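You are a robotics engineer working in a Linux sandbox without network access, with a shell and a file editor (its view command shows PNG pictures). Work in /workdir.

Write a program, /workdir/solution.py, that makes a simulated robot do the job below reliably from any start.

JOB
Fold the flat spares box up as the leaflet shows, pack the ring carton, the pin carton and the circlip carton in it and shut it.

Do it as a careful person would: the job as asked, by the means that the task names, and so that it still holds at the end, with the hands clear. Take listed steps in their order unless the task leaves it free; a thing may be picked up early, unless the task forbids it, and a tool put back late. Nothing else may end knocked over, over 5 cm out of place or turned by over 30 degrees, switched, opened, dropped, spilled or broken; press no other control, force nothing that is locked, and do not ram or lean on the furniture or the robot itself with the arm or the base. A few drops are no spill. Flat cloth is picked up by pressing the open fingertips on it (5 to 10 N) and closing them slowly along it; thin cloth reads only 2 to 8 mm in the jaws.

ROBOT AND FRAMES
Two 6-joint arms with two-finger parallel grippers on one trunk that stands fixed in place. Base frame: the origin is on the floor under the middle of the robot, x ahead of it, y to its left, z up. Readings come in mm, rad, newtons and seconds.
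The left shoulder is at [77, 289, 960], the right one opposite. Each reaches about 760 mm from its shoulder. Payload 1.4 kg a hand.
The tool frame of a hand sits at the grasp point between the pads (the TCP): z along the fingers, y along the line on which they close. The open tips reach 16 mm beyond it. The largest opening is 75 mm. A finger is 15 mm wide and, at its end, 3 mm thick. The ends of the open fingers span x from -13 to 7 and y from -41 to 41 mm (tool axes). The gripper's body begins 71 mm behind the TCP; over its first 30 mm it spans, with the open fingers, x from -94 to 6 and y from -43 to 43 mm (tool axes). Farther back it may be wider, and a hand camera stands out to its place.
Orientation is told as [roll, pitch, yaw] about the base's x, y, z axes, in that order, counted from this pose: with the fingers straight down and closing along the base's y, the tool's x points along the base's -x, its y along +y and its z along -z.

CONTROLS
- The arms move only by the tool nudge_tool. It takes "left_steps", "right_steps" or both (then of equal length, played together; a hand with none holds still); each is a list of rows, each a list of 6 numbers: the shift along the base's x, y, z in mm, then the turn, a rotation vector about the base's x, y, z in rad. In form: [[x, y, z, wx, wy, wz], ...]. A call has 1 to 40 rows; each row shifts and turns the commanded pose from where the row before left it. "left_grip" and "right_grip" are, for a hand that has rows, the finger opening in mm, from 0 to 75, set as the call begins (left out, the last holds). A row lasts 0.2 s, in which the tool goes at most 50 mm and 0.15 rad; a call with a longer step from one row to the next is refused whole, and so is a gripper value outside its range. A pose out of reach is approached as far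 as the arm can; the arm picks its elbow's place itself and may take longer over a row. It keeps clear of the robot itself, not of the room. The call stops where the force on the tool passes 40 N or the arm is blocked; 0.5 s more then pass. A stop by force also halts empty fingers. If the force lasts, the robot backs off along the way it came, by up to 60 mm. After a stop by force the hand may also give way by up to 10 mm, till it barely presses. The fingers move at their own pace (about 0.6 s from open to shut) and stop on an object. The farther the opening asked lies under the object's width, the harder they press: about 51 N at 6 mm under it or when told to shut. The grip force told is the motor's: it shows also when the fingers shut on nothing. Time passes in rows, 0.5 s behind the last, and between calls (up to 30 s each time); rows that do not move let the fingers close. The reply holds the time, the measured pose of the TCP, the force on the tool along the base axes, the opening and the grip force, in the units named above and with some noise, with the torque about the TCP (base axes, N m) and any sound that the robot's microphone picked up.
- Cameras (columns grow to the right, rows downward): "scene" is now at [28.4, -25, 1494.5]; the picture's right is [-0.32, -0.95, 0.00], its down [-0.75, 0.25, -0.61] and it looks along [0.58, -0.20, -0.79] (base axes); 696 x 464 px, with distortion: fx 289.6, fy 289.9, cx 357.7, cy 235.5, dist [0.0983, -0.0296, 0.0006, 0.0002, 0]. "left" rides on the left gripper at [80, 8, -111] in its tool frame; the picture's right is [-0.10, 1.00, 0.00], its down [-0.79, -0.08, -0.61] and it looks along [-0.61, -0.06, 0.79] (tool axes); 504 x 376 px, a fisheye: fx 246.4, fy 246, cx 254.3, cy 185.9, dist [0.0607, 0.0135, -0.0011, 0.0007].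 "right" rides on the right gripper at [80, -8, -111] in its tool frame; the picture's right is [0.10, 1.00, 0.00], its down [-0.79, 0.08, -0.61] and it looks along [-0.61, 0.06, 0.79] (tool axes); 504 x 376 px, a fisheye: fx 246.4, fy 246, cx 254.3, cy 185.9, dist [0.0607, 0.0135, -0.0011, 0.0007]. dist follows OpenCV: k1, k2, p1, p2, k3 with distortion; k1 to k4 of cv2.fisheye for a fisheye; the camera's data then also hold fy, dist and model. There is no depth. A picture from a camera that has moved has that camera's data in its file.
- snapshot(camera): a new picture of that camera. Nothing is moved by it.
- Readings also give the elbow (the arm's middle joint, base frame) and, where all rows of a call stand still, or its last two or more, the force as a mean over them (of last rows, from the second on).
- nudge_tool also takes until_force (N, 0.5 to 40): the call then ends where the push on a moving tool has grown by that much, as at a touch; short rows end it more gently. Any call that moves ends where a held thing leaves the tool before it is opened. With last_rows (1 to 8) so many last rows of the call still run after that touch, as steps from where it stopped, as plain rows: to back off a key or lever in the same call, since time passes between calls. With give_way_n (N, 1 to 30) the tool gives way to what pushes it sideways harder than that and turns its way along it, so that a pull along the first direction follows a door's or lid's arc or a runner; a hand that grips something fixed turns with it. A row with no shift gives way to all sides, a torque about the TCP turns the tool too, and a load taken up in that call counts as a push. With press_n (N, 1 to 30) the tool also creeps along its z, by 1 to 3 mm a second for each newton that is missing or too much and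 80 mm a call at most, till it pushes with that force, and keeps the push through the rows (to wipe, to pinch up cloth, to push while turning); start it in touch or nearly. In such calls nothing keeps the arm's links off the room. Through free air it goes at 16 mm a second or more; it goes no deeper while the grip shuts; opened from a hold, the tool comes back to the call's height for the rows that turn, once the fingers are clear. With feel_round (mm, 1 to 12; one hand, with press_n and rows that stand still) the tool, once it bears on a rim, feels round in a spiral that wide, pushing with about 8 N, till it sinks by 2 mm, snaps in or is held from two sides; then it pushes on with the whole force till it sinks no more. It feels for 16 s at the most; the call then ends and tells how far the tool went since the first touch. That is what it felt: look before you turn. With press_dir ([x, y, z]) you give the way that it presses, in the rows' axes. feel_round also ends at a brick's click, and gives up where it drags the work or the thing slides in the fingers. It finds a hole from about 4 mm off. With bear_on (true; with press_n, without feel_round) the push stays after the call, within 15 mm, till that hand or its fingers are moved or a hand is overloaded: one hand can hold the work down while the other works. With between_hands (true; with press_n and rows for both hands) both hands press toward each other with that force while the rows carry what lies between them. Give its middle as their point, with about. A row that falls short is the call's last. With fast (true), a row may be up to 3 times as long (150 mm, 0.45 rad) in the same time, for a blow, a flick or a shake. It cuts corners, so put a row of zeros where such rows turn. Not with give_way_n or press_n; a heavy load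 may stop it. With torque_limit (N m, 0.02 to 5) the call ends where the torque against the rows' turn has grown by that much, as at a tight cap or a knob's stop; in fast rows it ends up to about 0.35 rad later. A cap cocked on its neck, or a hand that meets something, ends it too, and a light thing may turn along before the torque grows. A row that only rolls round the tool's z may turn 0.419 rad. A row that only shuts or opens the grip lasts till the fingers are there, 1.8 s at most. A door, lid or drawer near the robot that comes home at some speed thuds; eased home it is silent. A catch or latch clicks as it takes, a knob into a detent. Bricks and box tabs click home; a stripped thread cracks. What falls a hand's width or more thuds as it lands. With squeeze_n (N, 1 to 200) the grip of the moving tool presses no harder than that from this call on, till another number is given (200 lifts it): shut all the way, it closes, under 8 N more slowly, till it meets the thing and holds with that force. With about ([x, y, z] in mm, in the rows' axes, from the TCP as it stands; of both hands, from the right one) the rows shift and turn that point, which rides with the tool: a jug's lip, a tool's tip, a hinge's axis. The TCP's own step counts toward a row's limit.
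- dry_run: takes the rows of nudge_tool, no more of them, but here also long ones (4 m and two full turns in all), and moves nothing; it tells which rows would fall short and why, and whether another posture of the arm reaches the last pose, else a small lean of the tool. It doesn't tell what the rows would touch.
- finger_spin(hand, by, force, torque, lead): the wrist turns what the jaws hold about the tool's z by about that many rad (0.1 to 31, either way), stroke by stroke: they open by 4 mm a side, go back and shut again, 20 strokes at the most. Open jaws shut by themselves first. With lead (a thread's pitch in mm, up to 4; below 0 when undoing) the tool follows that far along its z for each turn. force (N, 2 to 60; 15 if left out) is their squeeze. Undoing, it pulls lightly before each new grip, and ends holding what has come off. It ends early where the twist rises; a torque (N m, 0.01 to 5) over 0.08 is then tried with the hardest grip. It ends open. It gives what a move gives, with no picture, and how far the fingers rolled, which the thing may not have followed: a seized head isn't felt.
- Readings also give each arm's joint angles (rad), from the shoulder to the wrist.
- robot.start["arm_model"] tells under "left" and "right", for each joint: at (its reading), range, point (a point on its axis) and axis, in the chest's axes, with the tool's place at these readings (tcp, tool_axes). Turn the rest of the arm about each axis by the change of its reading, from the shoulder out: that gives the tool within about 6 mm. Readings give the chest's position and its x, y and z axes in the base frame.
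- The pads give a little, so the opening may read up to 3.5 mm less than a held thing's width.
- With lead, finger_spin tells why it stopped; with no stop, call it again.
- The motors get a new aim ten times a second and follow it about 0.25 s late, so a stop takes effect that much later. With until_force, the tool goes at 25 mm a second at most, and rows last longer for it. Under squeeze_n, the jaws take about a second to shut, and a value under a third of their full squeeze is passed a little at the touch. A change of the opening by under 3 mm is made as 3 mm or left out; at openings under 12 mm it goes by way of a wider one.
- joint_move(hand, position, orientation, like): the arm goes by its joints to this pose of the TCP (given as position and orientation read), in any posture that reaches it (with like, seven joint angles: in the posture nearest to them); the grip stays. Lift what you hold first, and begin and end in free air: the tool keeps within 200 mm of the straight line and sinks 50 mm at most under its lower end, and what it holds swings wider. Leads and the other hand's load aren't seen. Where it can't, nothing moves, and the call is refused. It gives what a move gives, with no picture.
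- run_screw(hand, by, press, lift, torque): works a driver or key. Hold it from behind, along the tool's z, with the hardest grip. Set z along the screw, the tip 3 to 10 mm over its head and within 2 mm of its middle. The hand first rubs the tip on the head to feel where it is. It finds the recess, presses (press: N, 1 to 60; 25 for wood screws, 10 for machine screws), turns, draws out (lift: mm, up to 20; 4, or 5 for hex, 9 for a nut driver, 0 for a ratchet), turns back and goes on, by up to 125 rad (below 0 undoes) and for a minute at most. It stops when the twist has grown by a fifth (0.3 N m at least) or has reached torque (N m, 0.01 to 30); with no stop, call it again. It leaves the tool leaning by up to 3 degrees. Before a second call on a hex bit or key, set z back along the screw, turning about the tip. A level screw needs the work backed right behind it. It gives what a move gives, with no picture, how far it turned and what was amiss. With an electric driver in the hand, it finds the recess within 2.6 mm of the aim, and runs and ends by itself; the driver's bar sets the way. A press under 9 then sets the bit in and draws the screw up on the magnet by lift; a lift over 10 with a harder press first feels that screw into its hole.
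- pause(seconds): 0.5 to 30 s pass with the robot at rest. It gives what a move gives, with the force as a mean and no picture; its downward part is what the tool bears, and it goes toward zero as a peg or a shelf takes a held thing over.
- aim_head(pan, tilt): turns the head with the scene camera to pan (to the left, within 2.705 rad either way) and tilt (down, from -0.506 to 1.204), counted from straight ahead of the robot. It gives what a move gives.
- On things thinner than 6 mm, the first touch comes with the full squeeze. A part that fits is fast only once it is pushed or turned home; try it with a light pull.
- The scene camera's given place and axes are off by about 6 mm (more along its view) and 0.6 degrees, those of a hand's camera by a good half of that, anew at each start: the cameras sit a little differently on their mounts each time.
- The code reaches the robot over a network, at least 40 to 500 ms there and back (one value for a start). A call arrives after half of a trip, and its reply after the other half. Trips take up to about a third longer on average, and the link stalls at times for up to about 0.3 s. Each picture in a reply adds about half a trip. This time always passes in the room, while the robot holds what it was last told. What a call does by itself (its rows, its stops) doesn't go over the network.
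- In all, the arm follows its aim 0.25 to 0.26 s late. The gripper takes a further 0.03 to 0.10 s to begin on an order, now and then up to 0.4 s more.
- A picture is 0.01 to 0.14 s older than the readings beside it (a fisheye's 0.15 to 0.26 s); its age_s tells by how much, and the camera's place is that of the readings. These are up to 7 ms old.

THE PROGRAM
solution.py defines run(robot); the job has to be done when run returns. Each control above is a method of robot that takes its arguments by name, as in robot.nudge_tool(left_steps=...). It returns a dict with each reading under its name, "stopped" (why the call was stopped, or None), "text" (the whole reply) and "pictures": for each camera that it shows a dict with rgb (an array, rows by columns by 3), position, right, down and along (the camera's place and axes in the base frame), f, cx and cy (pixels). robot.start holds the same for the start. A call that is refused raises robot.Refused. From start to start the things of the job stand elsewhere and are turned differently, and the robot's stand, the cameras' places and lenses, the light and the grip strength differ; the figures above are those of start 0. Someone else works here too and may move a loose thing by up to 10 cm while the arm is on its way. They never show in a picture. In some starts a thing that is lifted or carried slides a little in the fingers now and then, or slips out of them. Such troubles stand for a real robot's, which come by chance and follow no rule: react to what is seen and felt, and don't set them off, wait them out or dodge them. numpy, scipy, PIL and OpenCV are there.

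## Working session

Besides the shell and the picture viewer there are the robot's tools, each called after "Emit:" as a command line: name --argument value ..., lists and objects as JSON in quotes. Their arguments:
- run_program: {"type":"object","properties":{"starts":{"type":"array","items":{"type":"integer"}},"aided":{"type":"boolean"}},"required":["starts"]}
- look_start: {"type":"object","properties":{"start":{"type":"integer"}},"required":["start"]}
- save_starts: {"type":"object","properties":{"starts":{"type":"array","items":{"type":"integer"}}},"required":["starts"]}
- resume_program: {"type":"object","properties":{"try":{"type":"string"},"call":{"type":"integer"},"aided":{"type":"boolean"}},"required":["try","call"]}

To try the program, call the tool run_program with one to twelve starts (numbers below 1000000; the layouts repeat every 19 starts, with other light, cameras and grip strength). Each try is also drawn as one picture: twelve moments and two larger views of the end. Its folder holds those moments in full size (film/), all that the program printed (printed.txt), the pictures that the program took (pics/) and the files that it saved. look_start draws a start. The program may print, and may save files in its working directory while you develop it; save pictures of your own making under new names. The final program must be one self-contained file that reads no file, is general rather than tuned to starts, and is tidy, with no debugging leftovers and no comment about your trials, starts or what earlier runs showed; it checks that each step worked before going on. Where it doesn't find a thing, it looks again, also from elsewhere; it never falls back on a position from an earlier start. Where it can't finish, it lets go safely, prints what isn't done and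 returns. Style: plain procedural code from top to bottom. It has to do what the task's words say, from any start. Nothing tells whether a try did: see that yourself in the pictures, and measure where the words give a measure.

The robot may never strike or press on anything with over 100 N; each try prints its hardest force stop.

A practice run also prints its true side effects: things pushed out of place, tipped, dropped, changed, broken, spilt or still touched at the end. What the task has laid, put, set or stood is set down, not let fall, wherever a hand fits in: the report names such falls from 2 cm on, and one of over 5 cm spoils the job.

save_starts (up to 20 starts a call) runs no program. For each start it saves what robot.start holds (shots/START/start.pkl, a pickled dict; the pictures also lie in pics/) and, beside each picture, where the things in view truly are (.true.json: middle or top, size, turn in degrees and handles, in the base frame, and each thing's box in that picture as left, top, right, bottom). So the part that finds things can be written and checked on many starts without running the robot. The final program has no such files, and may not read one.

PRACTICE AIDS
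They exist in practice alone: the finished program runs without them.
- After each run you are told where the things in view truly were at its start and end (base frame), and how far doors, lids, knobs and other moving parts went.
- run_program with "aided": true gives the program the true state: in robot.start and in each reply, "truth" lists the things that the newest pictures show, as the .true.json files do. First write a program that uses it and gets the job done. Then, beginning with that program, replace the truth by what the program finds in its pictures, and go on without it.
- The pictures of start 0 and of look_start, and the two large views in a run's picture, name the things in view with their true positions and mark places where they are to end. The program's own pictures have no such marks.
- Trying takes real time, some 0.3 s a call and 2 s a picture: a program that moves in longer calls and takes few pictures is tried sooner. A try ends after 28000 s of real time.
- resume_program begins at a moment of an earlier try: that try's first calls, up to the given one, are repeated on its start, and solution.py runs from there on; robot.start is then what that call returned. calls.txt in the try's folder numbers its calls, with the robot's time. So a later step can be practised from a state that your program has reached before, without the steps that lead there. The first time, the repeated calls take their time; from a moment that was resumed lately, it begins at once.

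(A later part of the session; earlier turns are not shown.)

```bash
cd /workdir; cat src/k_walls.py src/l_lid.py
```

```text
# ---------------------------------------------------------------- walls and ears

FLAT_STANDS = [(390, 70, 5)]  # x, y and yaw (degrees) at which the hands get at the flat box well


def lift_move(crease, panel, spots, rise, giving=None, stride=10):
    return SimpleNamespace(planner=plan_lift, player=lift_edge, liked=FLAT_STANDS, fair=5.0, support="floor",
                           crease=crease, panel=panel, spots=np.array(spots, float), rise=rise * DEG,
                           giving=giving or {}, stride=stride)


def stroke_move(panel, keys, pushes, spots, depth, by_tip=0, stride=24, thrust=0, extra=1.2, back=0.25):
    """keys are the crease angles that the stroke passes, pushes the forces there."""
    return SimpleNamespace(planner=plan_stroke, player=play_stroke, liked=FLAT_STANDS, fair=5.0, support="floor",
                           panel=panel, keys=keys, pushes=pushes, spots=np.array(spots, float),
                           outward=np.sign(spots[0][0]) * EX, depth=depth, by_tip=by_tip, stride=stride,
                           thrust=thrust, extra=extra, back=back)


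def side_move(job, s):
    name = "side" + TAG[s]
    now, spots = fold(job, name), [(s * 144.6, v) for v in (0, -45, 45)]
    if now < 28 * DEG:
        return lift_move(name, name, spots, 36 if now < 6 * DEG else 68)
    return stroke_move(name, [{name: now}, {name: 140 * DEG}], [3, 3.4], spots, 11, stride=18, thrust=1, extra=3)


def raise_sides(job):
    for s in sorted(TAG, key=lambda s: plan_lift(job, lift_move("side" + TAG[s], "side" + TAG[s], [(s * 144.6, 0)], 36)).total):
        name, misses = "side" + TAG[s], 0
        while fold(job, name) < 72 * DEG:
            if misses > 4:
                raise Failed("a side wall does not stand up")
            before = fold(job, name)
            try_move(job, side_move(job, s), misses)
            misses += fold(job, name) < before + 5 * DEG


def ear_move(job, end, s, attempt):
    name, wall = end + " ear" + TAG[s], "side" + TAG[s]
    now, upright = fold(job, name), fold(job, wall)
    keys = [{name: now, wall: upright},
            {name: now + 20 * DEG, wall: max(upright, 88 * DEG) if now < 40 * DEG else upright},
            {name: max(90 * DEG, now + 25 * DEG), wall: upright},
            {name: min(132 + 10 * attempt, 150) * DEG, wall: upright - 5 * DEG}]
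    return stroke_move(name, keys, [0.9] * 4, [(s * 141, 114.3 * (1 if end == "back" else -1))], 27, by_tip=3, back=0.3)


def fold_ears(job):
    for end in ("front", "back"):
        for s in TAG:
            for attempt in range(6):
                if fold(job, end + " ear" + TAG[s]) > 65 * DEG:
                    break
                try_move(job, ear_move(job, end, s, attempt), attempt)
            else:
                raise Failed("an ear does not stay folded in")
    for s in TAG:
        name = "side" + TAG[s]
        if fold(job, name) < 73 * DEG:
            spots = [(s * 144.6, v) for v in (0, -30, 30)]
            try_move(job, stroke_move(name, [{name: fold(job, name)}, {name: 92 * DEG}], [1, 1.5], spots, 11, extra=1), 0)


def front_move(job):
    spots = [(u, -170.6) for u in (0, -15, 15)]
    return lift_move("front", "inner", spots, 36 if fold(job, "front") < 6 * DEG else 55)


def raise_front(job):
    for attempt in range(7):
        if fold(job, "front") > 24 * DEG:
            return
        try_move(job, front_move(job), max(attempt - 1, 0))
    raise Failed("the front wall does not come up")


# ---------------------------------------------------------------- rolling the inner wall over

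ROLL_OPENING = 66.0


def roll_track(job, stages, sizes, u):
    """The track on which a fingertip curls the inner front wall over."""
    poses = [stage[INDEX["inner"]] for stage in stages]
    normals = np.array([pose[1][:, 2] for pose in poses])
    points = np.array([place(pose, [u, -158, -HALF_CARD]) for pose in poses])
    back = np.clip(normals @ box_pose(job.x)[1][:, 1], 0, 1)[:, None]
    return SimpleNamespace(points=points - normals * back * (2.5 + 3 * back ** 4), normals=normals,
                           forces=sizes[:, None] * normals, steering=0.1)


def plan_roll(job, move):
    inward = box_pose(job.x)[1][:, 1]
    stages, sizes = stroke_stages(job, move, 6)
    choices = tool_choices(heading_of(inward), [0], np.arange(-45, 46, 7.5), [90, 270], False)
    tips = lowest_point(choices) * [1, 0, 1] + np.sign(choices[:, :, 1] @ inward)[:, None] * EY * ROLL_OPENING / 2
    tips[np.abs(choices[:, 2, 0]) < 0.01, 0] = TIP[0]
    options = []
    for u in (0, -12, 12):
        track = roll_track(job, stages, sizes, u)
        points = np.vstack([track.points, in_box(job, [[u, -32, 52], [u, -46, 6]])])
        forces = np.vstack([track.forces, -14 * EZ, -4 * EZ])
        rots = np.repeat(choices[:, None], len(points), 1)
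        positions = points - np.einsum("nkij,nj->nki", rots, tips)
        for hand in HANDS:
            rated = path_costs(job, hand, positions, rots, ROLL_OPENING, stages, forces, ["inner", "rim"], FINGER_SIDE != 0)
            rated.costs += 3 * (1 + choices[rated.keep, 2, 2]) + 0.01 * abs(u)
            options += [SimpleNamespace(hand=hand, cost=rated.costs[i], balls=rated.balls[i], aimed=rated.aimed[i],
                                        rot=choices[rated.keep[i]], tip=tips[rated.keep[i]], at=u,
                                        points=track.points, forces=track.forces) for i in best_few(rated, 5)]
    return pair_up(job, options, "floor", stages)


def box_tip(job, plan):
    return local(box_pose(job.x), tip_place(job, plan.hand, plan.tip))


def lean_on(job, plan, point, force, rows=5):
    """Takes the plan's tip to a point, while its push changes to force (both in the box frame)."""
    forces = np.linspace(plan.force, box_pose(job.x)[1] @ force, rows + 1)[1:]
    points = np.linspace(tip_place(job, plan.hand, plan.tip), in_box(job, point), rows + 1)[1:]
    plan.force = forces[-1]
    through(job, plan.hand, points, plan.rot, plan.tip, forces, forces)


def capture_ears(job, plan):
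    """Presses and eases the inner wall by turns till it has drawn the side walls in and slips past the ears."""
    for _ in range(8):
        lean_on(job, plan, [plan.at, -32, min(box_tip(job, plan)[2], 56) - 3], [0, -3, -14])
        for _ in range(3):
            if box_tip(job, plan)[2] < 42:
                return
            wait(job, 4)
        lean_on(job, plan, [plan.at, -35, box_tip(job, plan)[2] + 4], [0, 0, 0])
        wait(job, 1)
    raise Failed("the inner wall does not go down")


def roll_over(job, move, plan):
    """Curls the inner wall over with one finger of the open hand, and pinches it against the front wall."""
    hand, rot, tip = plan.hand, plan.rot, plan.tip
    take_hold(job, plan)
    behind = plan.points[0] - 12 * unit(plan.forces[0] * [1, 1, 0])
    travel(job, hand, at_tip(behind + 20 * EZ, rot, tip), ROLL_OPENING)
    glance(job, hand)
    move.keys[0] = {name: fold(job, name) for name in move.keys[0]}
    track = roll_track(job, *stroke_stages(job, move, 30), plan.at)
    inward = box_pose(job.x)[1][:, 1]
    through(job, hand, [track.points[0] - a * inward + b * EZ for a, b in ((14, 10), (12, 0), (5, 0), (0, 0))], rot, tip)
    for name, angle in (("front", 55), ("rim", 45), ("inner", 25)):
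        expect(job, name, angle * DEG, 25 * DEG)
    plan.force = push_along(job, plan, track, 14, 1, 16)[1]
    capture_ears(job, plan)
    lean_on(job, plan, [plan.at, -46, 4], [0, -4, -5])
    lean_on(job, plan, [plan.at, -46, 3], [0, -4, -4])
    middle = tip * [1, 0, 1]
    job.arms[hand].gripping = True
    for opening, squeeze in ((30, 20), (0, 20), (0, 35)):
        path = line(tool_pose(job, hand), at_tip(in_box(job, [plan.at, -68, 3]), rot, middle), tip=middle, rows=5)
        follow(job, {hand: path}, {hand: opening}, rest=3, pushes={hand: -3 * EZ}, squeeze_n=squeeze)
    if not 5 < job.arms[hand].opening < 13:
        raise Failed("the inner wall was not caught")
    for name, angle in (("front", 90), ("rim", 78), ("inner", 101), ("side-", 88.5), ("side+", 88.5),
                        ("front ear-", 90), ("front ear+", 90)):
        expect(job, name, angle * DEG, 2 * DEG)
    stand_off(job, hand, 68)
    press_tabs(job, hand, rot)


def press_tabs(job, hand, rot):
    """Presses on the rim till both tabs have clicked home."""
    plan = SimpleNamespace(hand=hand, rot=rot, tip=lowest_point(rot), force=np.zeros(3))
    slide(job, hand, at_tip(in_box(job, [0, -67, 72]), rot, plan.tip), 12, grip=0, tip=plan.tip, rest=2)
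    glance(job, hand)
    for u in (0, -25, 25):
        lean_on(job, plan, [u, -67.5, 62], [0, 0, 0])
        lean_on(job, plan, [u, -67.5, 56], [0, 0, 0], 2)
        for force in (3, 8, 14, 20):
            lean_on(job, plan, [u, -67.5, 50], [0, 0, -force])
            if job.clicks >= 2 and force > 3:
                break
        lean_on(job, plan, [u, -67.5, 52], [0, 0, 0])
        lean_on(job, plan, [u, -67.5, 72], [0, 0, 0])
        if job.clicks >= 2:
            break
    glance(job, hand)
    job.locked = job.clicks >= 2 and fold(job, "front") > 84 * DEG


def roll_move(job):
    names = ("front", "rim", "inner")
    keys = [{name: fold(job, name) for name in names}]
    keys += [{name: max(angle * DEG, fold(job, name)) for name, angle in zip(names, angles)}
             for angles in ((90, 6, 5), (94, 30, 14), (94, 58, 20))]
    return SimpleNamespace(planner=plan_roll, player=roll_over, liked=FLAT_STANDS, fair=5.0, panel="inner", keys=keys,
                           pushes=[0.5, 2.3, 4.5, 6])


def lock_front(job):
    job.clicks = 0
    for attempt in range(5):
        try_move(job, roll_move(job), attempt)
        if job.locked:
            return
    raise Failed("the inner wall's tabs have not clicked home")


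def back_ear_move(job, s):
    name = "back ear" + TAG[s]
    keys = [{name: fold(job, name)}, {name: 110 * DEG}, {name: 155 * DEG}]
    return stroke_move(name, keys, [0.4, 0.9, 1], [(s * 141, 110.3)], 20, back=0.2)


def square_back_ears(job):
    for s in TAG:
        for attempt in range(2):
            if fold(job, "back ear" + TAG[s]) < 84 * DEG:
                try_move(job, back_ear_move(job, s), attempt)


# ---------------------------------------------------------------- back wall, wings and flap

WING_STANDS = [(380, -20, 35), (430, 40, 42), (470, 100, 50)]


def grip_frames(spot, slants):
    """Tool poses in a panel's frame whose fingertips reach over its far edge to spot, both ways up."""
    ways = [-spin(2, slant * DEG) @ EY for slant in slants]
    rots = np.array([np.column_stack([np.cross(up, way), up, way]) for way in ways for up in (EZ, -EZ)])
    return np.array([*spot, 0]) - rots @ TIP, rots


def grip_path(stages, name, frames):
    """Tool poses (candidate, stage) that ride with a panel."""
    poses = [stage[INDEX[name]] for stage in stages]
    return np.stack([place(pose, frames[0]) for pose in poses], 1), np.stack([pose[1] @ frames[1] for pose in poses], 1)


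def bending_wrench(job, poses, name, spot):
    """Force and moment at a spot of a panel that hold the creases between it and the floor at their angles."""
    point = place(poses[INDEX[name]], [*spot, 0])
    rows, moments = [], []
    for k in PANELS[INDEX[name]].line:
        panel, rest = PANELS[k], job.x[FOLDS][k - 1]
        axis = poses[k][1] @ panel.axis
        rows.append(np.r_[np.cross(axis, point - place(poses[k], panel.point)), 150 * axis])
        strain = (crease_angle(poses, k) - rest) / max(13 * DEG, 0.9 * rest)
        moments.append(crease_moment(panel.name) * np.clip(strain, -1, 1))
    return np.linalg.lstsq(np.array(rows), moments, rcond=0.02)[0] * [1, 1, 1, 150, 150, 150]


def key_stages(job, keys, count):
    return stroke_stages(job, SimpleNamespace(keys=keys, pushes=np.zeros(len(keys))), count)[0]


def plan_grip(job, move):
    """Each of the move's ways lists crease angles: it is held at the last but one and let go at the last."""
    options = []
    for keys in move.ways:
        stages = key_stages(job, keys[:-1], 7) + [folded(job, keys[-1])]
        stages = stages[:1] + stages + stages[-1:]
        for spot in move.spots:
            frames = grip_frames(spot, move.slants)
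            positions, rots = grip_path(stages, move.panel, frames)
            positions[:, [0, -1]] -= move.approach * rots[..., 2][:, [0, -1]]
            wrenches = np.array([bending_wrench(job, poses, move.panel, spot) for poses in stages])
            wrenches[-2:] = 0
            for hand in HANDS:
                rated = path_costs(job, hand, positions, rots, 3, stages, wrenches, move.touched, FINGER_SIDE != 0)
                options += [SimpleNamespace(hand=hand, cost=rated.costs[i] + 1 + rots[k, :, 2, 2].max(),
                                            balls=rated.balls[i], aimed=rated.aimed[i], rot=rots[k, 0], at=spot,
                                            frame=(frames[0][k:k + 1], frames[1][k:k + 1]), keys=list(keys),
                                            points=positions[k] + rots[k] @ TIP, forces=wrenches[:, :3])
                            for i, k in enumerate(rated.keep)]
    return pair_up(job, options, move.support, stages)


def riding_path(move, plan, stages):
    positions, rots = grip_path(stages, move.panel, plan.frame)
    return positions[0], rots[0]


def turn_gripped(job, move, plan):
    """Shuts the jaws on a panel, turns it, holds it till its creases have set, turns it back and lets go."""
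    hand = plan.hand
    stages = key_stages(job, plan.keys[:-1], 30)
    path = riding_path(move, plan, stages)
    wrenches = np.array([bending_wrench(job, poses, move.panel, plan.at) for poses in stages])
    job.arms[hand].gripping = True
    follow(job, {hand: (path[0][:1], path[1][:1])}, {hand: 0}, rest=8, squeeze_n=45)
    if not 0.7 < job.arms[hand].opening < 7:
        raise Failed(f"the {hand} hand missed the card")
    stopped = follow(job, {hand: path}, pushes={hand: wrenches})
    for name, angle in plan.keys[-1].items():
        expect(job, name, move.resting.get(name, fold(job, name)), 15 * DEG)
    if stopped:
        raise Failed(f"the {hand} hand was stopped at the box")
    wait(job, 3)
    path = riding_path(move, plan, key_stages(job, plan.keys[-2:], 12))
    follow(job, {hand: path}, pushes={hand: np.linspace(0.8, 0, 12)[:, None] * wrenches[-1]})
    open_jaws(job, hand, 26)
    position, rot = tool_pose(job, hand)
    slide(job, hand, (position - (move.approach + 5) * rot[:, 2], rot), 12)
    glance(job, hand)


def grip_and_turn(job, move, plan):
    hand = plan.hand
    take_hold(job, plan)
    position, rot = (a[0] for a in riding_path(move, plan, [present_panels(job)]))
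    travel(job, hand, (position - move.approach * rot[:, 2], rot), 45)
    glance(job, hand)
    plan.keys[0] = {name: fold(job, name) for name in plan.keys[0]}
    pose = tuple(a[0] for a in riding_path(move, plan, [present_panels(job)]))
    slide(job, hand, pose, 10)
    settle(job, hand, pose)
    turn_gripped(job, move, plan)


def scoop_path(job, move, plan):
    """Tool positions by which the lower finger gets under the raised lid and lifts it into the jaws."""
    stages = key_stages(job, [{name: fold(job, name) for name in plan.keys[0]}, plan.keys[0]], 12)
    edge = np.array([place(poses[INDEX["flap"]], [plan.at[0], 292, 0]) for poses in stages])
    end, rot = (a[0] for a in riding_path(move, plan, stages[-1:]))
    normal, steps = stages[-1][INDEX["lid"]][1][:, 2], np.arange(12)
    return (end + edge - edge[-1] + np.outer(np.interp(steps, [0, 2, 8, 11], [8, 22, 22, 0]), normal)
            - np.outer(np.interp(steps, [0, 3, 9], [34, 34, 0]), rot[:, 2])), rot, normal


def scoop_and_turn(job, move, plan):
    hand = plan.hand
    take_hold(job, plan)
    path, rot, normal = scoop_path(job, move, plan)
    travel(job, hand, (path[0] - 40 * rot[:, 2], rot), 48)
    glance(job, hand)
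    path, rot, normal = scoop_path(job, move, plan)
    slide(job, hand, (path[0], rot), 12)
    through(job, hand, path[1:10], rot, np.zeros(3), np.outer(np.minimum(np.arange(9) / 3, 1), 0.9 * normal))
    turn_gripped(job, move, plan)


def angles_of(names, *rows):
    return [{name: angle * DEG for name, angle in zip(names, row)} for row in rows]


def lid_edge_move(job):
    return lift_move("lid", "flap", [(u, 292) for u in (0, -40, 40)], 40, {"back": 7 * DEG, "flap": 4 * DEG}, 45)


def back_move(job):
    ways = [angles_of(("back", "lid"), (max(10, fold(job, "back") / DEG), 42), (50, 32), (88, lid), (51, lid))
            for lid in (12, 4)]
    return SimpleNamespace(planner=plan_grip, player=scoop_and_turn, liked=FLAT_STANDS, fair=6.0, support="floor",
                           panel="lid", ways=ways, spots=[(u, 234) for u in (-40, 0, 40)], slants=[-30, -15, 0, 15, 30],
                           touched=["lid", "flap"], approach=20, resting={"back": 44 * DEG, "lid": 20 * DEG})


def raise_back(job):
    for attempt in range(8):
        if fold(job, "back") > 33 * DEG:
            return
        low = place(present_panels(job)[INDEX["flap"]], [0, 292, 0])[2] < job.x[2] + 32
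        try_move(job, lid_edge_move(job) if low else back_move(job), max(attempt - 1, 0))
    raise Failed("the back wall does not come up")


def wing_move(job, s):
    name = "wing" + TAG[s]
    back, now = fold(job, "back") / DEG, fold(job, name) / DEG
    ways = [angles_of(("back", name), (back, now), (back + more, now + 40), (back + more, 157), (back + more, 91))
            for more in (0, -15, 15)]
    return SimpleNamespace(planner=plan_grip, player=grip_and_turn, liked=WING_STANDS, fair=6.0, support="front",
                           panel=name, ways=ways, spots=[(s * 122, 220)], slants=[-s * a for a in (0, 10, 20, 30)],
                           touched=[name, "lid", "~flap"], approach=45, resting={name: 89 * DEG})


def flap_move(job):
    names = ("back", "lid", "flap")
    ways = [angles_of(names, [fold(job, name) / DEG for name in names], (back, 14, 102), (back, 14, 60))
            for back in (25, 15)]
    return SimpleNamespace(planner=plan_grip, player=grip_and_turn, liked=WING_STANDS + FLAT_STANDS, fair=6.0,
                           support="front", panel="flap", ways=ways, spots=[(u, 272) for u in (-20, 0, 20)],
                           slants=[-30, -15, 0, 15, 30], touched=["flap"], approach=45, resting={"flap": 57 * DEG})


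def fold_wings(job):
    for s in TAG:
        for attempt in range(5):
            if fold(job, "wing" + TAG[s]) > (84 if attempt < 3 else 78) * DEG:
                break
            try_move(job, wing_move(job, s), attempt)
        else:
            raise Failed("a wing of the lid does not stay folded in")
    for attempt in range(5):
        if fold(job, "flap") > 45 * DEG:
            return
        try_move(job, flap_move(job), attempt)
    raise Failed("the lid's flap does not stay folded in")
```

```bash
cd /workdir; sed -n 18,125p src/b_state.py; echo ......; sed -n 108,155p src/i_fold.py
```

```text
JOINT_FLEX = np.array([.0006, .0006, .0012, .008, .009, .009])     # rad per N m between reading and link


def told_tool(reply, hand):
    rot = Rotation.from_euler("xyz", reply[hand + "_orientation"]).as_matrix() @ DOWN
    return np.array(reply[hand + "_position"], float), rot


def new_job(robot):
    start = robot.start
    spread = np.concatenate([[1, 1, 15, 1e-4, 1e-4, 1e-2], [1e-3] * 14, [4, 4, 6, .008, .008, .008],
                             ARM_SPREAD, ARM_SPREAD])
    job = SimpleNamespace(robot=robot, x=np.zeros(len(spread)), cov=np.diag(spread ** 2), arms={}, reply=start,
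                          cartons={}, packed={}, leaflet=(np.array([3000.0, 0, 0]), np.eye(3)), table=None,
                          clicks=0, locked=False, random=np.random.default_rng(0), variety=0.0)
    job.x[2] = TABLE_GUESS + HALF_CARD
    for hand in HANDS:
        tool = told_tool(start, hand)
        camera = told_pose(start["pictures"][hand])
        q = solve_joints(hand, *tool)[0]
        job.arms[hand] = SimpleNamespace(
            q=q, aim=q.copy(), way=np.zeros(6), opening=start[hand + "_grip_width"], lost=0.001,
            mount=(local(tool, camera[0]), tool[1].T @ camera[1]), lag_scale=np.ones(6), holds=None,
            hold_aim=None, gripping=False, load=None)
    return job


def box_pose(x):
    return x[:3].copy(), spin(2, x[5]) @ spin(1, x[4]) @ spin(0, x[3])


def in_box(job, point):
    return place(box_pose(job.x), point)


def box_heading(job, way):
    """Base-frame heading of a level direction of the box frame."""
    return job.x[5] + heading_of(way)


def table_height(job):
    return job.x[2] - HALF_CARD


def present_panels(job):
    return panel_poses(box_pose(job.x), job.x[FOLDS])


def folded(job, angles):
    """The panels' poses with some creases at other angles."""
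    return panel_poses(box_pose(job.x), [angles.get(p.name, now) for p, now in zip(PANELS[1:], job.x[FOLDS])])


def fold(job, name):
    return job.x[FOLDS][INDEX[name] - 1]


def expect(job, name, angle, spread):
    """Tells the filter that a crease has been moved."""
    i = FOLDS.start + INDEX[name] - 1
    job.x[i] = angle
    job.cov[i, :] = job.cov[:, i] = 0
    job.cov[i, i] = spread ** 2


def loosen(job, shift=0.0, folds=0.0):
    """Tells the filter that the box may have slid and its creases may have crept."""
    job.cov[STAND, STAND] += (shift * np.array([1, 1, 1 / 120])) ** 2
    i = np.arange(FOLDS.start, FOLDS.stop)
    job.cov[i, i] += (folds * (job.x[FOLDS] > 3 * DEG)) ** 2


def joint_terms(hand, q, way):
    """What each joint's error is made of: a constant, a wandering rest, runout, sag and play."""
    load = gravity_load(hand, q)
    one = np.ones_like(load)
    return np.stack([one, one, np.sin(q - HOME_JOINTS), np.cos(q - HOME_JOINTS) - 1,
                     load - [0, 7, 5, 0.4, 0, 0], way * one, np.tanh(load / 0.05)], -2)


def arm_errors(job, hand):
    values = job.x[ARM[hand]].reshape(-1, 6)
    return values[:JOINT_TERMS], values[JOINT_TERMS], values[JOINT_TERMS + 1]


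def true_chain(job, hand, q, way):
    joints, foot, _ = arm_errors(job, hand)
    position, rot, points, axes = chain(hand, q + (joint_terms(hand, q, way) * joints).sum(-2))
    lean = (ARM_BASE[hand] + foot[:3], turn(foot[3:]))
    return (place(lean, position - ARM_BASE[hand]), lean[1] @ rot,
            place(lean, points - ARM_BASE[hand]), axes @ lean[1].T)


def joint_lag(job, hand, q):
    """How far each joint stays behind its aim through friction."""
    return (JOINT_LAG + LAG_PER_LOAD * np.abs(gravity_load(hand, q))) * job.arms[hand].lag_scale


def joint_strain(job, hand):
    """The torque (N m) with which each joint pushes, beyond what friction explains."""
    arm = job.arms[hand]
    lag = 1.2 * joint_lag(job, hand, arm.q)
    return JOINT_STIFFNESS * (arm.aim - arm.q - np.clip(arm.aim - arm.q, -lag, lag))


def tool_pose(job, hand):
    arm = job.arms[hand]
    return true_chain(job, hand, arm.q - JOINT_FLEX * joint_strain(job, hand), arm.way)[:2]
......
    through(job, hand, [point + up * EZ for up in (13, 8, 4, 1, -2)], rot, tip, rest=1)
    for depth in (6, 10, 14):
        before = tip_place(job, hand, tip)[2]
        through(job, hand, [point - (depth - 2) * EZ, point - depth * EZ], rot, tip)
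        if before - tip_place(job, hand, tip)[2] < 1.0 and tip_place(job, hand, tip)[2] > point[2] - depth + 4:
            return True
    return False


def meet_edge(job, plan, arc):
    """Sets the outer fingertip down beside an edge and slides it home. Returns where it is, from the edge."""
    hand, rot, tip = plan.hand, plan.rot, plan.tip
    foot, out = arc.points[0] - arc.depth * EZ, unit(arc.ways[0] * [1, 1, 0])
    if arc.depth > 10:
        through(job, hand, [foot + 8 * out + up * EZ for up in (14, 6, 2, 0)], rot, tip)
        on_table = False
    else:
        on_table = touch_down(job, hand, foot + 6 * out, rot, tip)
    here = tip_place(job, hand, tip)
    share = np.linspace(0, 1, 11)[1:, None]
    goal = np.r_[foot[:2], here[2] if on_table else max(here[2], foot[2] - 9)]
    forces = np.minimum(1.6 * share, 1) * (arc.forces[0] if on_table else -2.5 * out)
    down = np.interp(share, [0, 0.5, 1], [2.5, 2.5, 0.5] if arc.depth < 3.5 else [1.5, 0.5, -0.5]) * EZ * on_table
    through(job, hand, here + np.minimum(1.6 * share, 1) * (goal - here), rot, tip, forces - down, forces)
    miss = tip_place(job, hand, tip) - arc.points[0]
    return miss - max(miss @ out - 2, 0) * out


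def lift_edge(job, lift, plan):
    """Pushes the pad of an open finger against a low edge and carries it up by friction."""
    hand, rot, tip = plan.hand, plan.rot, plan.tip
    take_hold(job, plan)
    arc = lift_arc(job, lift, plan.at, [0])
    travel(job, hand, at_tip(arc.points[0] + 8 * unit(arc.ways[0] * [1, 1, 0]) + 20 * EZ, rot, tip), WIDE)
    glance(job, hand)
    arc = lift_arc(job, lift, plan.at, np.linspace(0, 1, 13))
    angles = arc.angles
    arc.points = arc.points + meet_edge(job, plan, arc)
    reached, force = push_along(job, plan, arc, lift.stride * (1 if arc.depth < 3.5 else 1.5), 2.5, 6)
    wait(job, 2)
    back = between(arc.points, reached * np.array([1, 0.9, 0.75, 0.6]))
    out = unit(arc.ways[0] * [1, 1, 0])
    leaving = [*back[:2], back[2] + 2 * out, back[3] + 9 * out, back[3] + 12 * out + 12 * EZ, back[3] + 12 * out + 28 * EZ]
    fading = np.outer([0.55, 0.25, 0, 0, 0, 0], force)
    through(job, hand, leaving, rot, tip, fading, fading, free=True)
    expect(job, lift.crease, max(angles[0], 0.6 * np.interp(reached, np.arange(13), angles) - 0.06), 14 * DEG)
    glance(job, hand)
```

```bash
cd /workdir; cat src/m_pack.py src/n_shut.py
```

```text
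# ---------------------------------------------------------------- packing

CARTON_SQUEEZE, CARRY_HEIGHT = 7.0, 70.0
CLEAR_MIDDLE, CLEAR_HALF = np.array([0.0, 4.0]), np.array([83.0, 53.0])  # the floor that wings and flap leave free


def grip_positions(rots, middles, base):
    """Tool positions at which the fingers' ends lie round cartons at middles that stand at the height base."""
    claws = turned(rots, claw_points(0))
    lowest = claws[..., 2].min(-1)
    low = (claws[..., 2] < lowest[..., None] + 9)[..., None]
    positions = middles - (claws * low).sum(-2) / low.sum(-2)
    positions[..., 2] = base + 3.5 - lowest
    return positions


def free_slots(job, size):
    """Places (u, v, turn) on the box's floor for a carton, and their costs, which are least at the box's ends."""
    slots = grid_points(np.arange(-72, 73, 8), [-20, -8, 4, 16, 28], np.arange(4) * np.pi / 2)
    half = np.abs(spin(2, slots[:, 2]) @ size)[:, :2] / 2
    spare = CLEAR_HALF - np.abs(slots[:, :2] - CLEAR_MIDDLE) - half
    costs = 0.03 * spare[:, 0] + 0.1 * (half[:, 0] - half.min()) + 0.01 * np.abs(slots[:, 1] - CLEAR_MIDDLE[1])
    for name, (middle, axes) in job.packed.items():
        gaps = np.abs(slots[:, :2] - middle[:2]) - half - (np.abs(axes) @ CARTON_SIZE[name])[:2] / 2
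        costs += crowding(gaps.max(1), 5, 16)
    keep = (spare.min(1) > 4) & (costs < 5)
    return slots[keep], costs[keep]


def rate_reaches(job, hand, positions, rots, opening):
    """Costs of going down to these poses from the height at which cartons are carried."""
    paths = positions[:, None] + np.outer([1, 0.4, 0], CARRY_HEIGHT * EZ)
    rated = path_costs(job, hand, paths, np.repeat(rots[:, None], 3, 1), opening, [present_panels(job)] * 3, np.zeros(3))
    balls = local(box_pose(job.x), rated.balls[:, -1])
    for name, pose in job.packed.items():
        gaps = block_gaps(pose, CARTON_SIZE[name] / 2, balls) - RADII
        rated.costs += crowding(gaps.min(1, initial=99), 2, 8)
    costs = np.full(len(positions), np.inf)
    costs[rated.keep] = rated.costs
    return costs


def plan_pack(job, move):
    size, (middle, axes) = CARTON_SIZE[move.name], job.cartons[move.name]
    slots, slot_costs = free_slots(job, size)
    leans = np.arange(-28, 43, 7) * DEG
    slot, drop_lean = np.divmod(np.arange(len(slots) * len(leans)), len(leans))
    best = NO_PLAN
    for hand in HANDS if len(slots) else ():
        for quarter in range(4):
            width = size[1 - quarter % 2]
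            picks = hand_rotation(np.full(len(leans), heading_of(axes[:, 0]) + quarter * np.pi / 2), leans)
            pick_costs = rate_reaches(job, hand, grip_positions(picks, middle, table_height(job)), picks,
                                      min(width + 24, WIDE))
            if pick_costs.min() >= best.total:
                continue
            drops = hand_rotation(job.x[5] + slots[slot, 2] + quarter * np.pi / 2, leans[drop_lean])
            spots = in_box(job, slots[slot] * [1, 1, 0])
            drop_costs = rate_reaches(job, hand, grip_positions(drops, spots, job.x[2] + HALF_CARD), drops, width + 9)
            costs = ((pick_costs + leans ** 2)[:, None] + drop_costs + slot_costs[slot]
                     + ((leans[:, None] - leans[drop_lean]) / (12 * DEG)) ** 2)
            i, k = np.unravel_index(costs.argmin(), costs.shape)
            if costs[i, k] < best.total:
                best = SimpleNamespace(hand=hand, total=costs[i, k], width=width, rot=picks[i], lean=leans[i],
                                       quarter=quarter, slot=slots[slot[k]], drop_lean=leans[drop_lean[k]])
    return best


def pick_carton(job, name, plan):
    """Takes a carton up. Returns False if it lies elsewhere than the plan thought."""
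    hand, (middle, axes) = plan.hand, job.cartons[name]
    position = grip_positions(plan.rot, middle, table_height(job))
    travel(job, hand, (position + CARRY_HEIGHT * EZ, plan.rot), min(plan.width + 24, WIDE))
    wait(job, 0.5)
    if not find_carton(job, new_view(job, hand, take_picture(job, hand)), name, middle, 130):
        del job.cartons[name]
        return False
    order = 4 if name == "ring" else 2
    twist = wrap(order * heading_of(axes.T @ job.cartons[name][1][:, 0])) / order
    if np.linalg.norm(job.cartons[name][0] - middle) > 22 or abs(twist) > 14 * DEG:
        return False
    middle, axes, rot = job.cartons[name][0], spin(2, twist) @ axes, spin(2, twist) @ plan.rot
    position = grip_positions(rot, middle, table_height(job))
    slide(job, hand, (position + 24 * EZ, rot), 14)
    settle(job, hand, (position + 24 * EZ, rot))
    slide(job, hand, (position, rot), 7)
    del job.cartons[name]
    shut_jaws(job, hand, CARTON_SQUEEZE)
    check_load(job, plan)
    job.arms[hand].load = local(tool_pose(job, hand), place((middle, axes), CARTON_POINTS * CARTON_SIZE[name]))
    slide(job, hand, (position + CARRY_HEIGHT * EZ, rot), 14)
    check_load(job, plan)
    return True


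def check_load(job, plan):
    if not plan.width - 6 < job.arms[plan.hand].opening < plan.width + 4:
        raise Failed("a carton is not in the jaws")


def drop_pose(job, plan):
    """The point of the tool and its load that will touch the floor first, where it is to be, and the tool's rotation."""
    rot = hand_rotation(job.x[5] + plan.slot[2] + plan.quarter * np.pi / 2, plan.drop_lean)
    load = job.arms[plan.hand].load
    lowest = min((load @ rot[2]).min(), rot[2] @ lowest_point(rot))
    tip = load.mean(0) + (lowest - load.mean(0) @ rot[2]) * rot[2]
    return in_box(job, [*plan.slot[:2], HALF_CARD]), rot, tip


def pack_carton(job, move, plan):
    hand = plan.hand
    if job.arms[hand].holds is not None:
        stand_off(job, hand)
    park(job, OTHER[hand])
    if not pick_carton(job, move.name, plan):
        return
    point, rot, tip = drop_pose(job, plan)
    travel(job, hand, at_tip(point + CARRY_HEIGHT * EZ, rot, tip))
    check_load(job, plan)
    glance(job, hand)
    point, rot, tip = drop_pose(job, plan)
    settle(job, hand, at_tip(point + 58 * EZ, rot, tip), tip)
    slide(job, hand, at_tip(point + 18 * EZ, rot, tip), 12, tip=tip)
    check_load(job, plan)
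    touch_down(job, hand, point, rot, tip)
    through(job, hand, [tip_place(job, hand, tip) + 0.5 * EZ] * 2, rot, tip)
    open_jaws(job, hand, job.arms[hand].opening + 10)
    slide(job, hand, at_tip(point + (CARRY_HEIGHT + 10) * EZ, rot, tip), 12, tip=tip)
    loosen(job, 1.5)
    find_carton(job, look(job, hand), move.name, point, 60)


def lies_inside(job, name):
    corners = local(box_pose(job.x), place(job.cartons[name], CARTON_POINTS * CARTON_SIZE[name]))
    return (np.abs(corners[:, :2] - CLEAR_MIDDLE) < CLEAR_HALF + 5).all()


def pack_cartons(job):
    for name in CARTON_SIZE:
        move = SimpleNamespace(planner=plan_pack, player=pack_carton, liked=FLAT_STANDS + WING_STANDS, fair=5.0, name=name)
        for attempt in range(9):
            if name not in job.cartons:
                let_go(job)
                if search_cartons(job, [name]):
                    raise Failed(f"the {name} carton was not found")
            if lies_inside(job, name):
                box, (middle, axes) = box_pose(job.x), job.cartons[name]
                job.packed[name] = local(box, middle), box[1].T @ axes
                break
            try_move(job, move, attempt // 2)
        else:
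            raise Failed(f"the {name} carton is not in the box")


# ---------------------------------------------------------------- shutting the lid

TUCK_LID = 64 * DEG  # the lid's angle at which the flap is pushed over the front wall


def lid_track(job, u, bases, count, every=1):
    """Tool poses (candidate, stage) in which the open hand's front finger brings the lid up and over till it is ajar."""
    back, lid = fold(job, "back") / DEG, fold(job, "lid") / DEG
    # Rows: back wall, lid and the hand's pitch in degrees, the finger's depth past the lid's edge, and its push.
    rows = np.array([(back, lid, -45, 22, 0.8), (88, max(24, lid), -36, 55, 1.5), (90, max(52, lid + 3), -34, 64, 1.5)])
    table = between(rows, np.interp(np.linspace(*rows[[0, 2], :2].sum(1), count), rows[:, :2].sum(1), range(3)))
    stages = [folded(job, dict(back=row[0] * DEG, lid=row[1] * DEG)) for row in table]
    box = box_pose(job.x)[1]
    turns = table[:, 2:3] * DEG * box[:, 0]
    rots = turn(turns) @ bases[:, None]
    points = claw_points(WIDE, [-np.sign(bases[0, :, 1] @ box[:, 1])])[::every]
    lids = [poses[INDEX["lid"]] for poses in stages]
    positions = [touch_positions(rots[:, k], points, place(lid, [u, 252.6, 0]), lid[1][:, 1], lid[1][:, 2], table[k, 3])[0]
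                 for k, lid in enumerate(lids)]
    normals = np.array([lid[1][:, 2] for lid in lids])
    return SimpleNamespace(stages=stages, points=np.stack(positions, 1), rots=rots, turns=turns, normals=normals,
                           forces=table[:, 4:] * normals, steering=0.08)


def lid_stop(job, position, rot, angle):
    """The tool's position, in line with position, at which its rear finger stands just behind the back wall
    and its front finger holds the lid down to angle."""
    box = box_pose(job.x)
    claws = turned(box[1].T @ rot, claw_points(WIDE))
    front = claws[:, 1] < np.median(claws[:, 1])
    v = WALL_V + 5 - claws[~front, 1].min()
    out = np.array([0, np.cos(angle), np.sin(angle)])
    height = (HALF_CARD - ((claws[front] + [0, v - WALL_V, -WALL_H]) @ out).min()) / out[2]
    return place(box, [local(box, position)[0], v, height])


def tuck_track(job, u):
    """The track on which a fingertip pushes the flap upright."""
    back, lid, flap = (fold(job, name) for name in ("back", "lid", "flap"))
    stages = [folded(job, dict(flap=angle)) for angle in np.linspace(flap, 1.5 * np.pi - back - lid, 12)]
    inward = box_pose(job.x)[1][:, 1]
    points = np.array([place(poses[INDEX["flap"]], [u, 292, -HALF_CARD]) for poses in stages]) - 8 * EZ
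    return SimpleNamespace(points=np.vstack([points, points[-1] + 6 * inward]), normals=np.tile(inward, (13, 1)),
                           forces=np.outer([*np.linspace(1, 3.5, 12), 4], inward), steering=0.08)


def tuck_choices(job, hand):
    inward = box_pose(job.x)[1][:, 1]
    rots = tool_choices(heading_of(inward), [15], np.arange(-36, 37, 12), [90, 270])
    tips = TIP + 2.5 * np.sign(rots[:, :, 1] @ inward)[:, None] * EY
    us = np.repeat([-20, 0, 20], len(rots))
    rots, tips = np.tile(rots, (3, 1, 1)), np.tile(tips, (3, 1))
    points = in_box(job, us[:, None, None] * EX + [[0, -100, 76], [0, -56, 62]])
    stages = [folded(job, dict(back=np.pi / 2, lid=TUCK_LID, flap=flap * DEG)) for flap in (57, 115)]
    rated = path_costs(job, hand, points - np.einsum("nij,nj->ni", rots, tips)[:, None], np.repeat(rots[:, None], 2, 1),
                       0, stages, 4 * inward, ("flap", "lid", *FRONT_PANELS), FINGER_SIDE != 0)
    rated.rots, rated.tips, rated.us = rots[rated.keep], tips[rated.keep], us[rated.keep]
    rated.costs += 1 + rated.rots[:, 2, 2] + 0.005 * np.abs(rated.us)
    return rated


def plan_shut(job, move):
    tucks, options = {hand: tuck_choices(job, hand) for hand in HANDS}, []
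    touched = ["lid", "flap", "back", "back ear-", "back ear+"]
    for u, twist in grid_points([-30, 0, 30], [90, 270], [0])[:, :2]:
        bases = tool_choices(box_heading(job, -EY), [0], np.arange(-30, 31, 10), [twist])
        track = lid_track(job, u, bases, 7, 3)
        start = track.points[:, :1] - 35 * track.rots[:, :1, :, 2] - 8 * track.normals[0]
        stops = [[lid_stop(job, position, rot, angle) for angle in (TUCK_LID, np.pi / 2)]
                 for position, rot in zip(track.points[:, -1], track.rots[:, -1])]
        positions, rots = np.concatenate([start, track.points, stops], 1), track.rots[:, [0, *range(7), 6, 6]]
        forces = np.vstack([np.zeros(3), track.forces, -2 * EZ, -6 * EZ])
        for hand in HANDS:
            rated = path_costs(job, hand, positions, rots, WIDE, track.stages[:1] + track.stages, forces, touched,
                               FINGER_SIDE != 0)
            rated.costs += 3 * (1 + bases[rated.keep, 2, 2]) + 0.003 * abs(u)
            tuck = tucks[OTHER[hand]]
            for i in best_few(rated, 6) if len(tuck.keep) else ():
                costs = (tuck.costs + crowding(arms_gap(tuck.balls, rated.balls[i, -2:]).min(1), 16, 40)
                         + crowding(arms_gap(tuck.aimed, rated.aimed[i, -2:]).min(1), 14, 30))
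                k = costs.argmin()
                pusher = SimpleNamespace(hand=OTHER[hand], rot=tuck.rots[k], tip=tuck.tips[k], at=tuck.us[k])
                options.append(SimpleNamespace(hand=hand, cost=rated.costs[i] + costs[k], balls=rated.balls[i, :-2],
                                               aimed=rated.aimed[i, :-2], rot=bases[rated.keep[i]], tip=np.zeros(3), at=u,
                                               points=track.points[0], forces=track.forces, pusher=pusher))
    return pair_up(job, options, "rim", track.stages)


def bring_lid_over(job, plan):
    hand = plan.hand
    track = lid_track(job, plan.at, plan.rot[None], 20)
    rot = track.rots[0, 0]
    travel(job, hand, (track.points[0, 0] - 35 * rot[:, 2] - 8 * track.normals[0], rot), WIDE)
    glance(job, hand)
    track = lid_track(job, plan.at, plan.rot[None], 20)
    track.points = track.points[0]
    slide(job, hand, (track.points[0] - 6 * track.normals[0], track.rots[0, 0]), 8)
    expect(job, "back", 70 * DEG, 15 * DEG)
    expect(job, "lid", 40 * DEG, 15 * DEG)
    if push_along(job, plan, track, 30, 1, 25)[0] < 17:
        raise Failed("the lid did not come over")
    plan.rot = track.rots[0, -1]
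    expect(job, "back", 88 * DEG, 2 * DEG)
    expect(job, "lid", 52 * DEG, 5 * DEG)


def lower_lid(job, plan, angle, force):
    here = tool_pose(job, plan.hand)[0]
    goal = lid_stop(job, here, plan.rot, angle)
    if here[2] > goal[2] + 1:
        down = np.tile(-EZ, (4, 1))
        points = np.linspace([*goal[:2], here[2]], goal, 4)
        push_along(job, plan, SimpleNamespace(points=points, normals=down, forces=force * down, steering=0.05), 12, 4, 15)
    expect(job, "lid", angle, 4 * DEG)


def draw_back(job, hand, offsets):
    """Takes a hand off the box through offsets in the box frame."""
    position, rot = tool_pose(job, hand)
    job.arms[hand].holds = None
    through(job, hand, position + np.array(offsets) @ box_pose(job.x)[1].T, rot, np.zeros(3), free=True)


def tuck_flap(job, plan):
    """While one hand holds the lid ajar, the other pushes the flap upright and keeps it so till it is in the box."""
    pusher, holder = plan.pusher, job.arms[plan.hand]
    draw_back(job, pusher.hand, [(0, 0, 0), (0, -2, 3), (0, -14, 8), (0, -28, 16), (0, -40, 24)])
    travel(job, pusher.hand, at_tip(in_box(job, [pusher.at, -100, 76]), pusher.rot, pusher.tip))
    lower_lid(job, plan, TUCK_LID, 1.6)
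    glance(job, pusher.hand)
    track = tuck_track(job, pusher.at)
    slide(job, pusher.hand, at_tip(track.points[0] - 5 * track.normals[0], pusher.rot, pusher.tip), 8, tip=pusher.tip)
    holder.holds, holder.hold_aim = np.zeros(3), holder.aim.copy()
    pusher.force = push_along(job, pusher, track, 9, 1.5, 12)[1]
    holder.holds = None
    reach = box_tip(job, pusher)[1]
    if reach < -60:
        raise Failed("the flap did not go over the front wall")
    for angle, back in ((70, 2.5), (75, 4.25), (80, 5.5)):
        lean_on(job, pusher, [pusher.at, reach - back, 56], [0, 3.5, 0], 2)
        lower_lid(job, plan, angle * DEG, 4)
    draw_back(job, pusher.hand, [(0, -1, 0), (0, -5, 3), (0, -14, 10), (0, -25, 25)])


def shut_lid(job, move, plan):
    take_hold(job, plan)
    bring_lid_over(job, plan)
    tuck_flap(job, plan)
    lower_lid(job, plan, 92 * DEG, 5)
    wait(job, 3)
    draw_back(job, plan.hand, [(0, min(up, 10), up) for up in (1, 3, 5, 8, 11, 14, 18, 22, 35, 50)])
    for name, angle in (("back", 88), ("lid", 93), ("flap", 86)):
        expect(job, name, angle * DEG, 20 * DEG)
    glance(job, plan.pusher.hand)


def shut_box(job):
    move = SimpleNamespace(planner=plan_shut, player=shut_lid, liked=FLAT_STANDS + WING_STANDS, fair=6.0)
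    for attempt in range(4):
        try_move(job, move, attempt)
        if fold(job, "back") + fold(job, "lid") > 172 * DEG:
            return
    raise Failed("the lid does not stay shut")


# ---------------------------------------------------------------- the job

STEPS = [("finding the flat box", survey),
         ("standing the side walls up", raise_sides),
         ("folding the ears in", fold_ears),
         ("raising the front wall", raise_front),
         ("rolling the inner wall over till its tabs click", lock_front),
         ("squaring the back ears", square_back_ears),
         ("raising the back wall", raise_back),
         ("folding the lid's wings and flap", fold_wings),
         ("packing the cartons", pack_cartons),
         ("shutting the lid", shut_box)]


def run(robot):
    job = new_job(robot)
    for k, (_, step) in enumerate(STEPS):
        try:
            step(job)
        except (Failed, robot.Refused) as trouble:
            print(f"Stopped, as {trouble}. Not done: {'; '.join(what for what, _ in STEPS[k:])}.")
            break
    else:
        print("The box is folded, packed and shut.")
    try:
        let_go(job)
    except (Failed, robot.Refused) as trouble:
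        print(f"The hands are not both clear, as {trouble}.")
```

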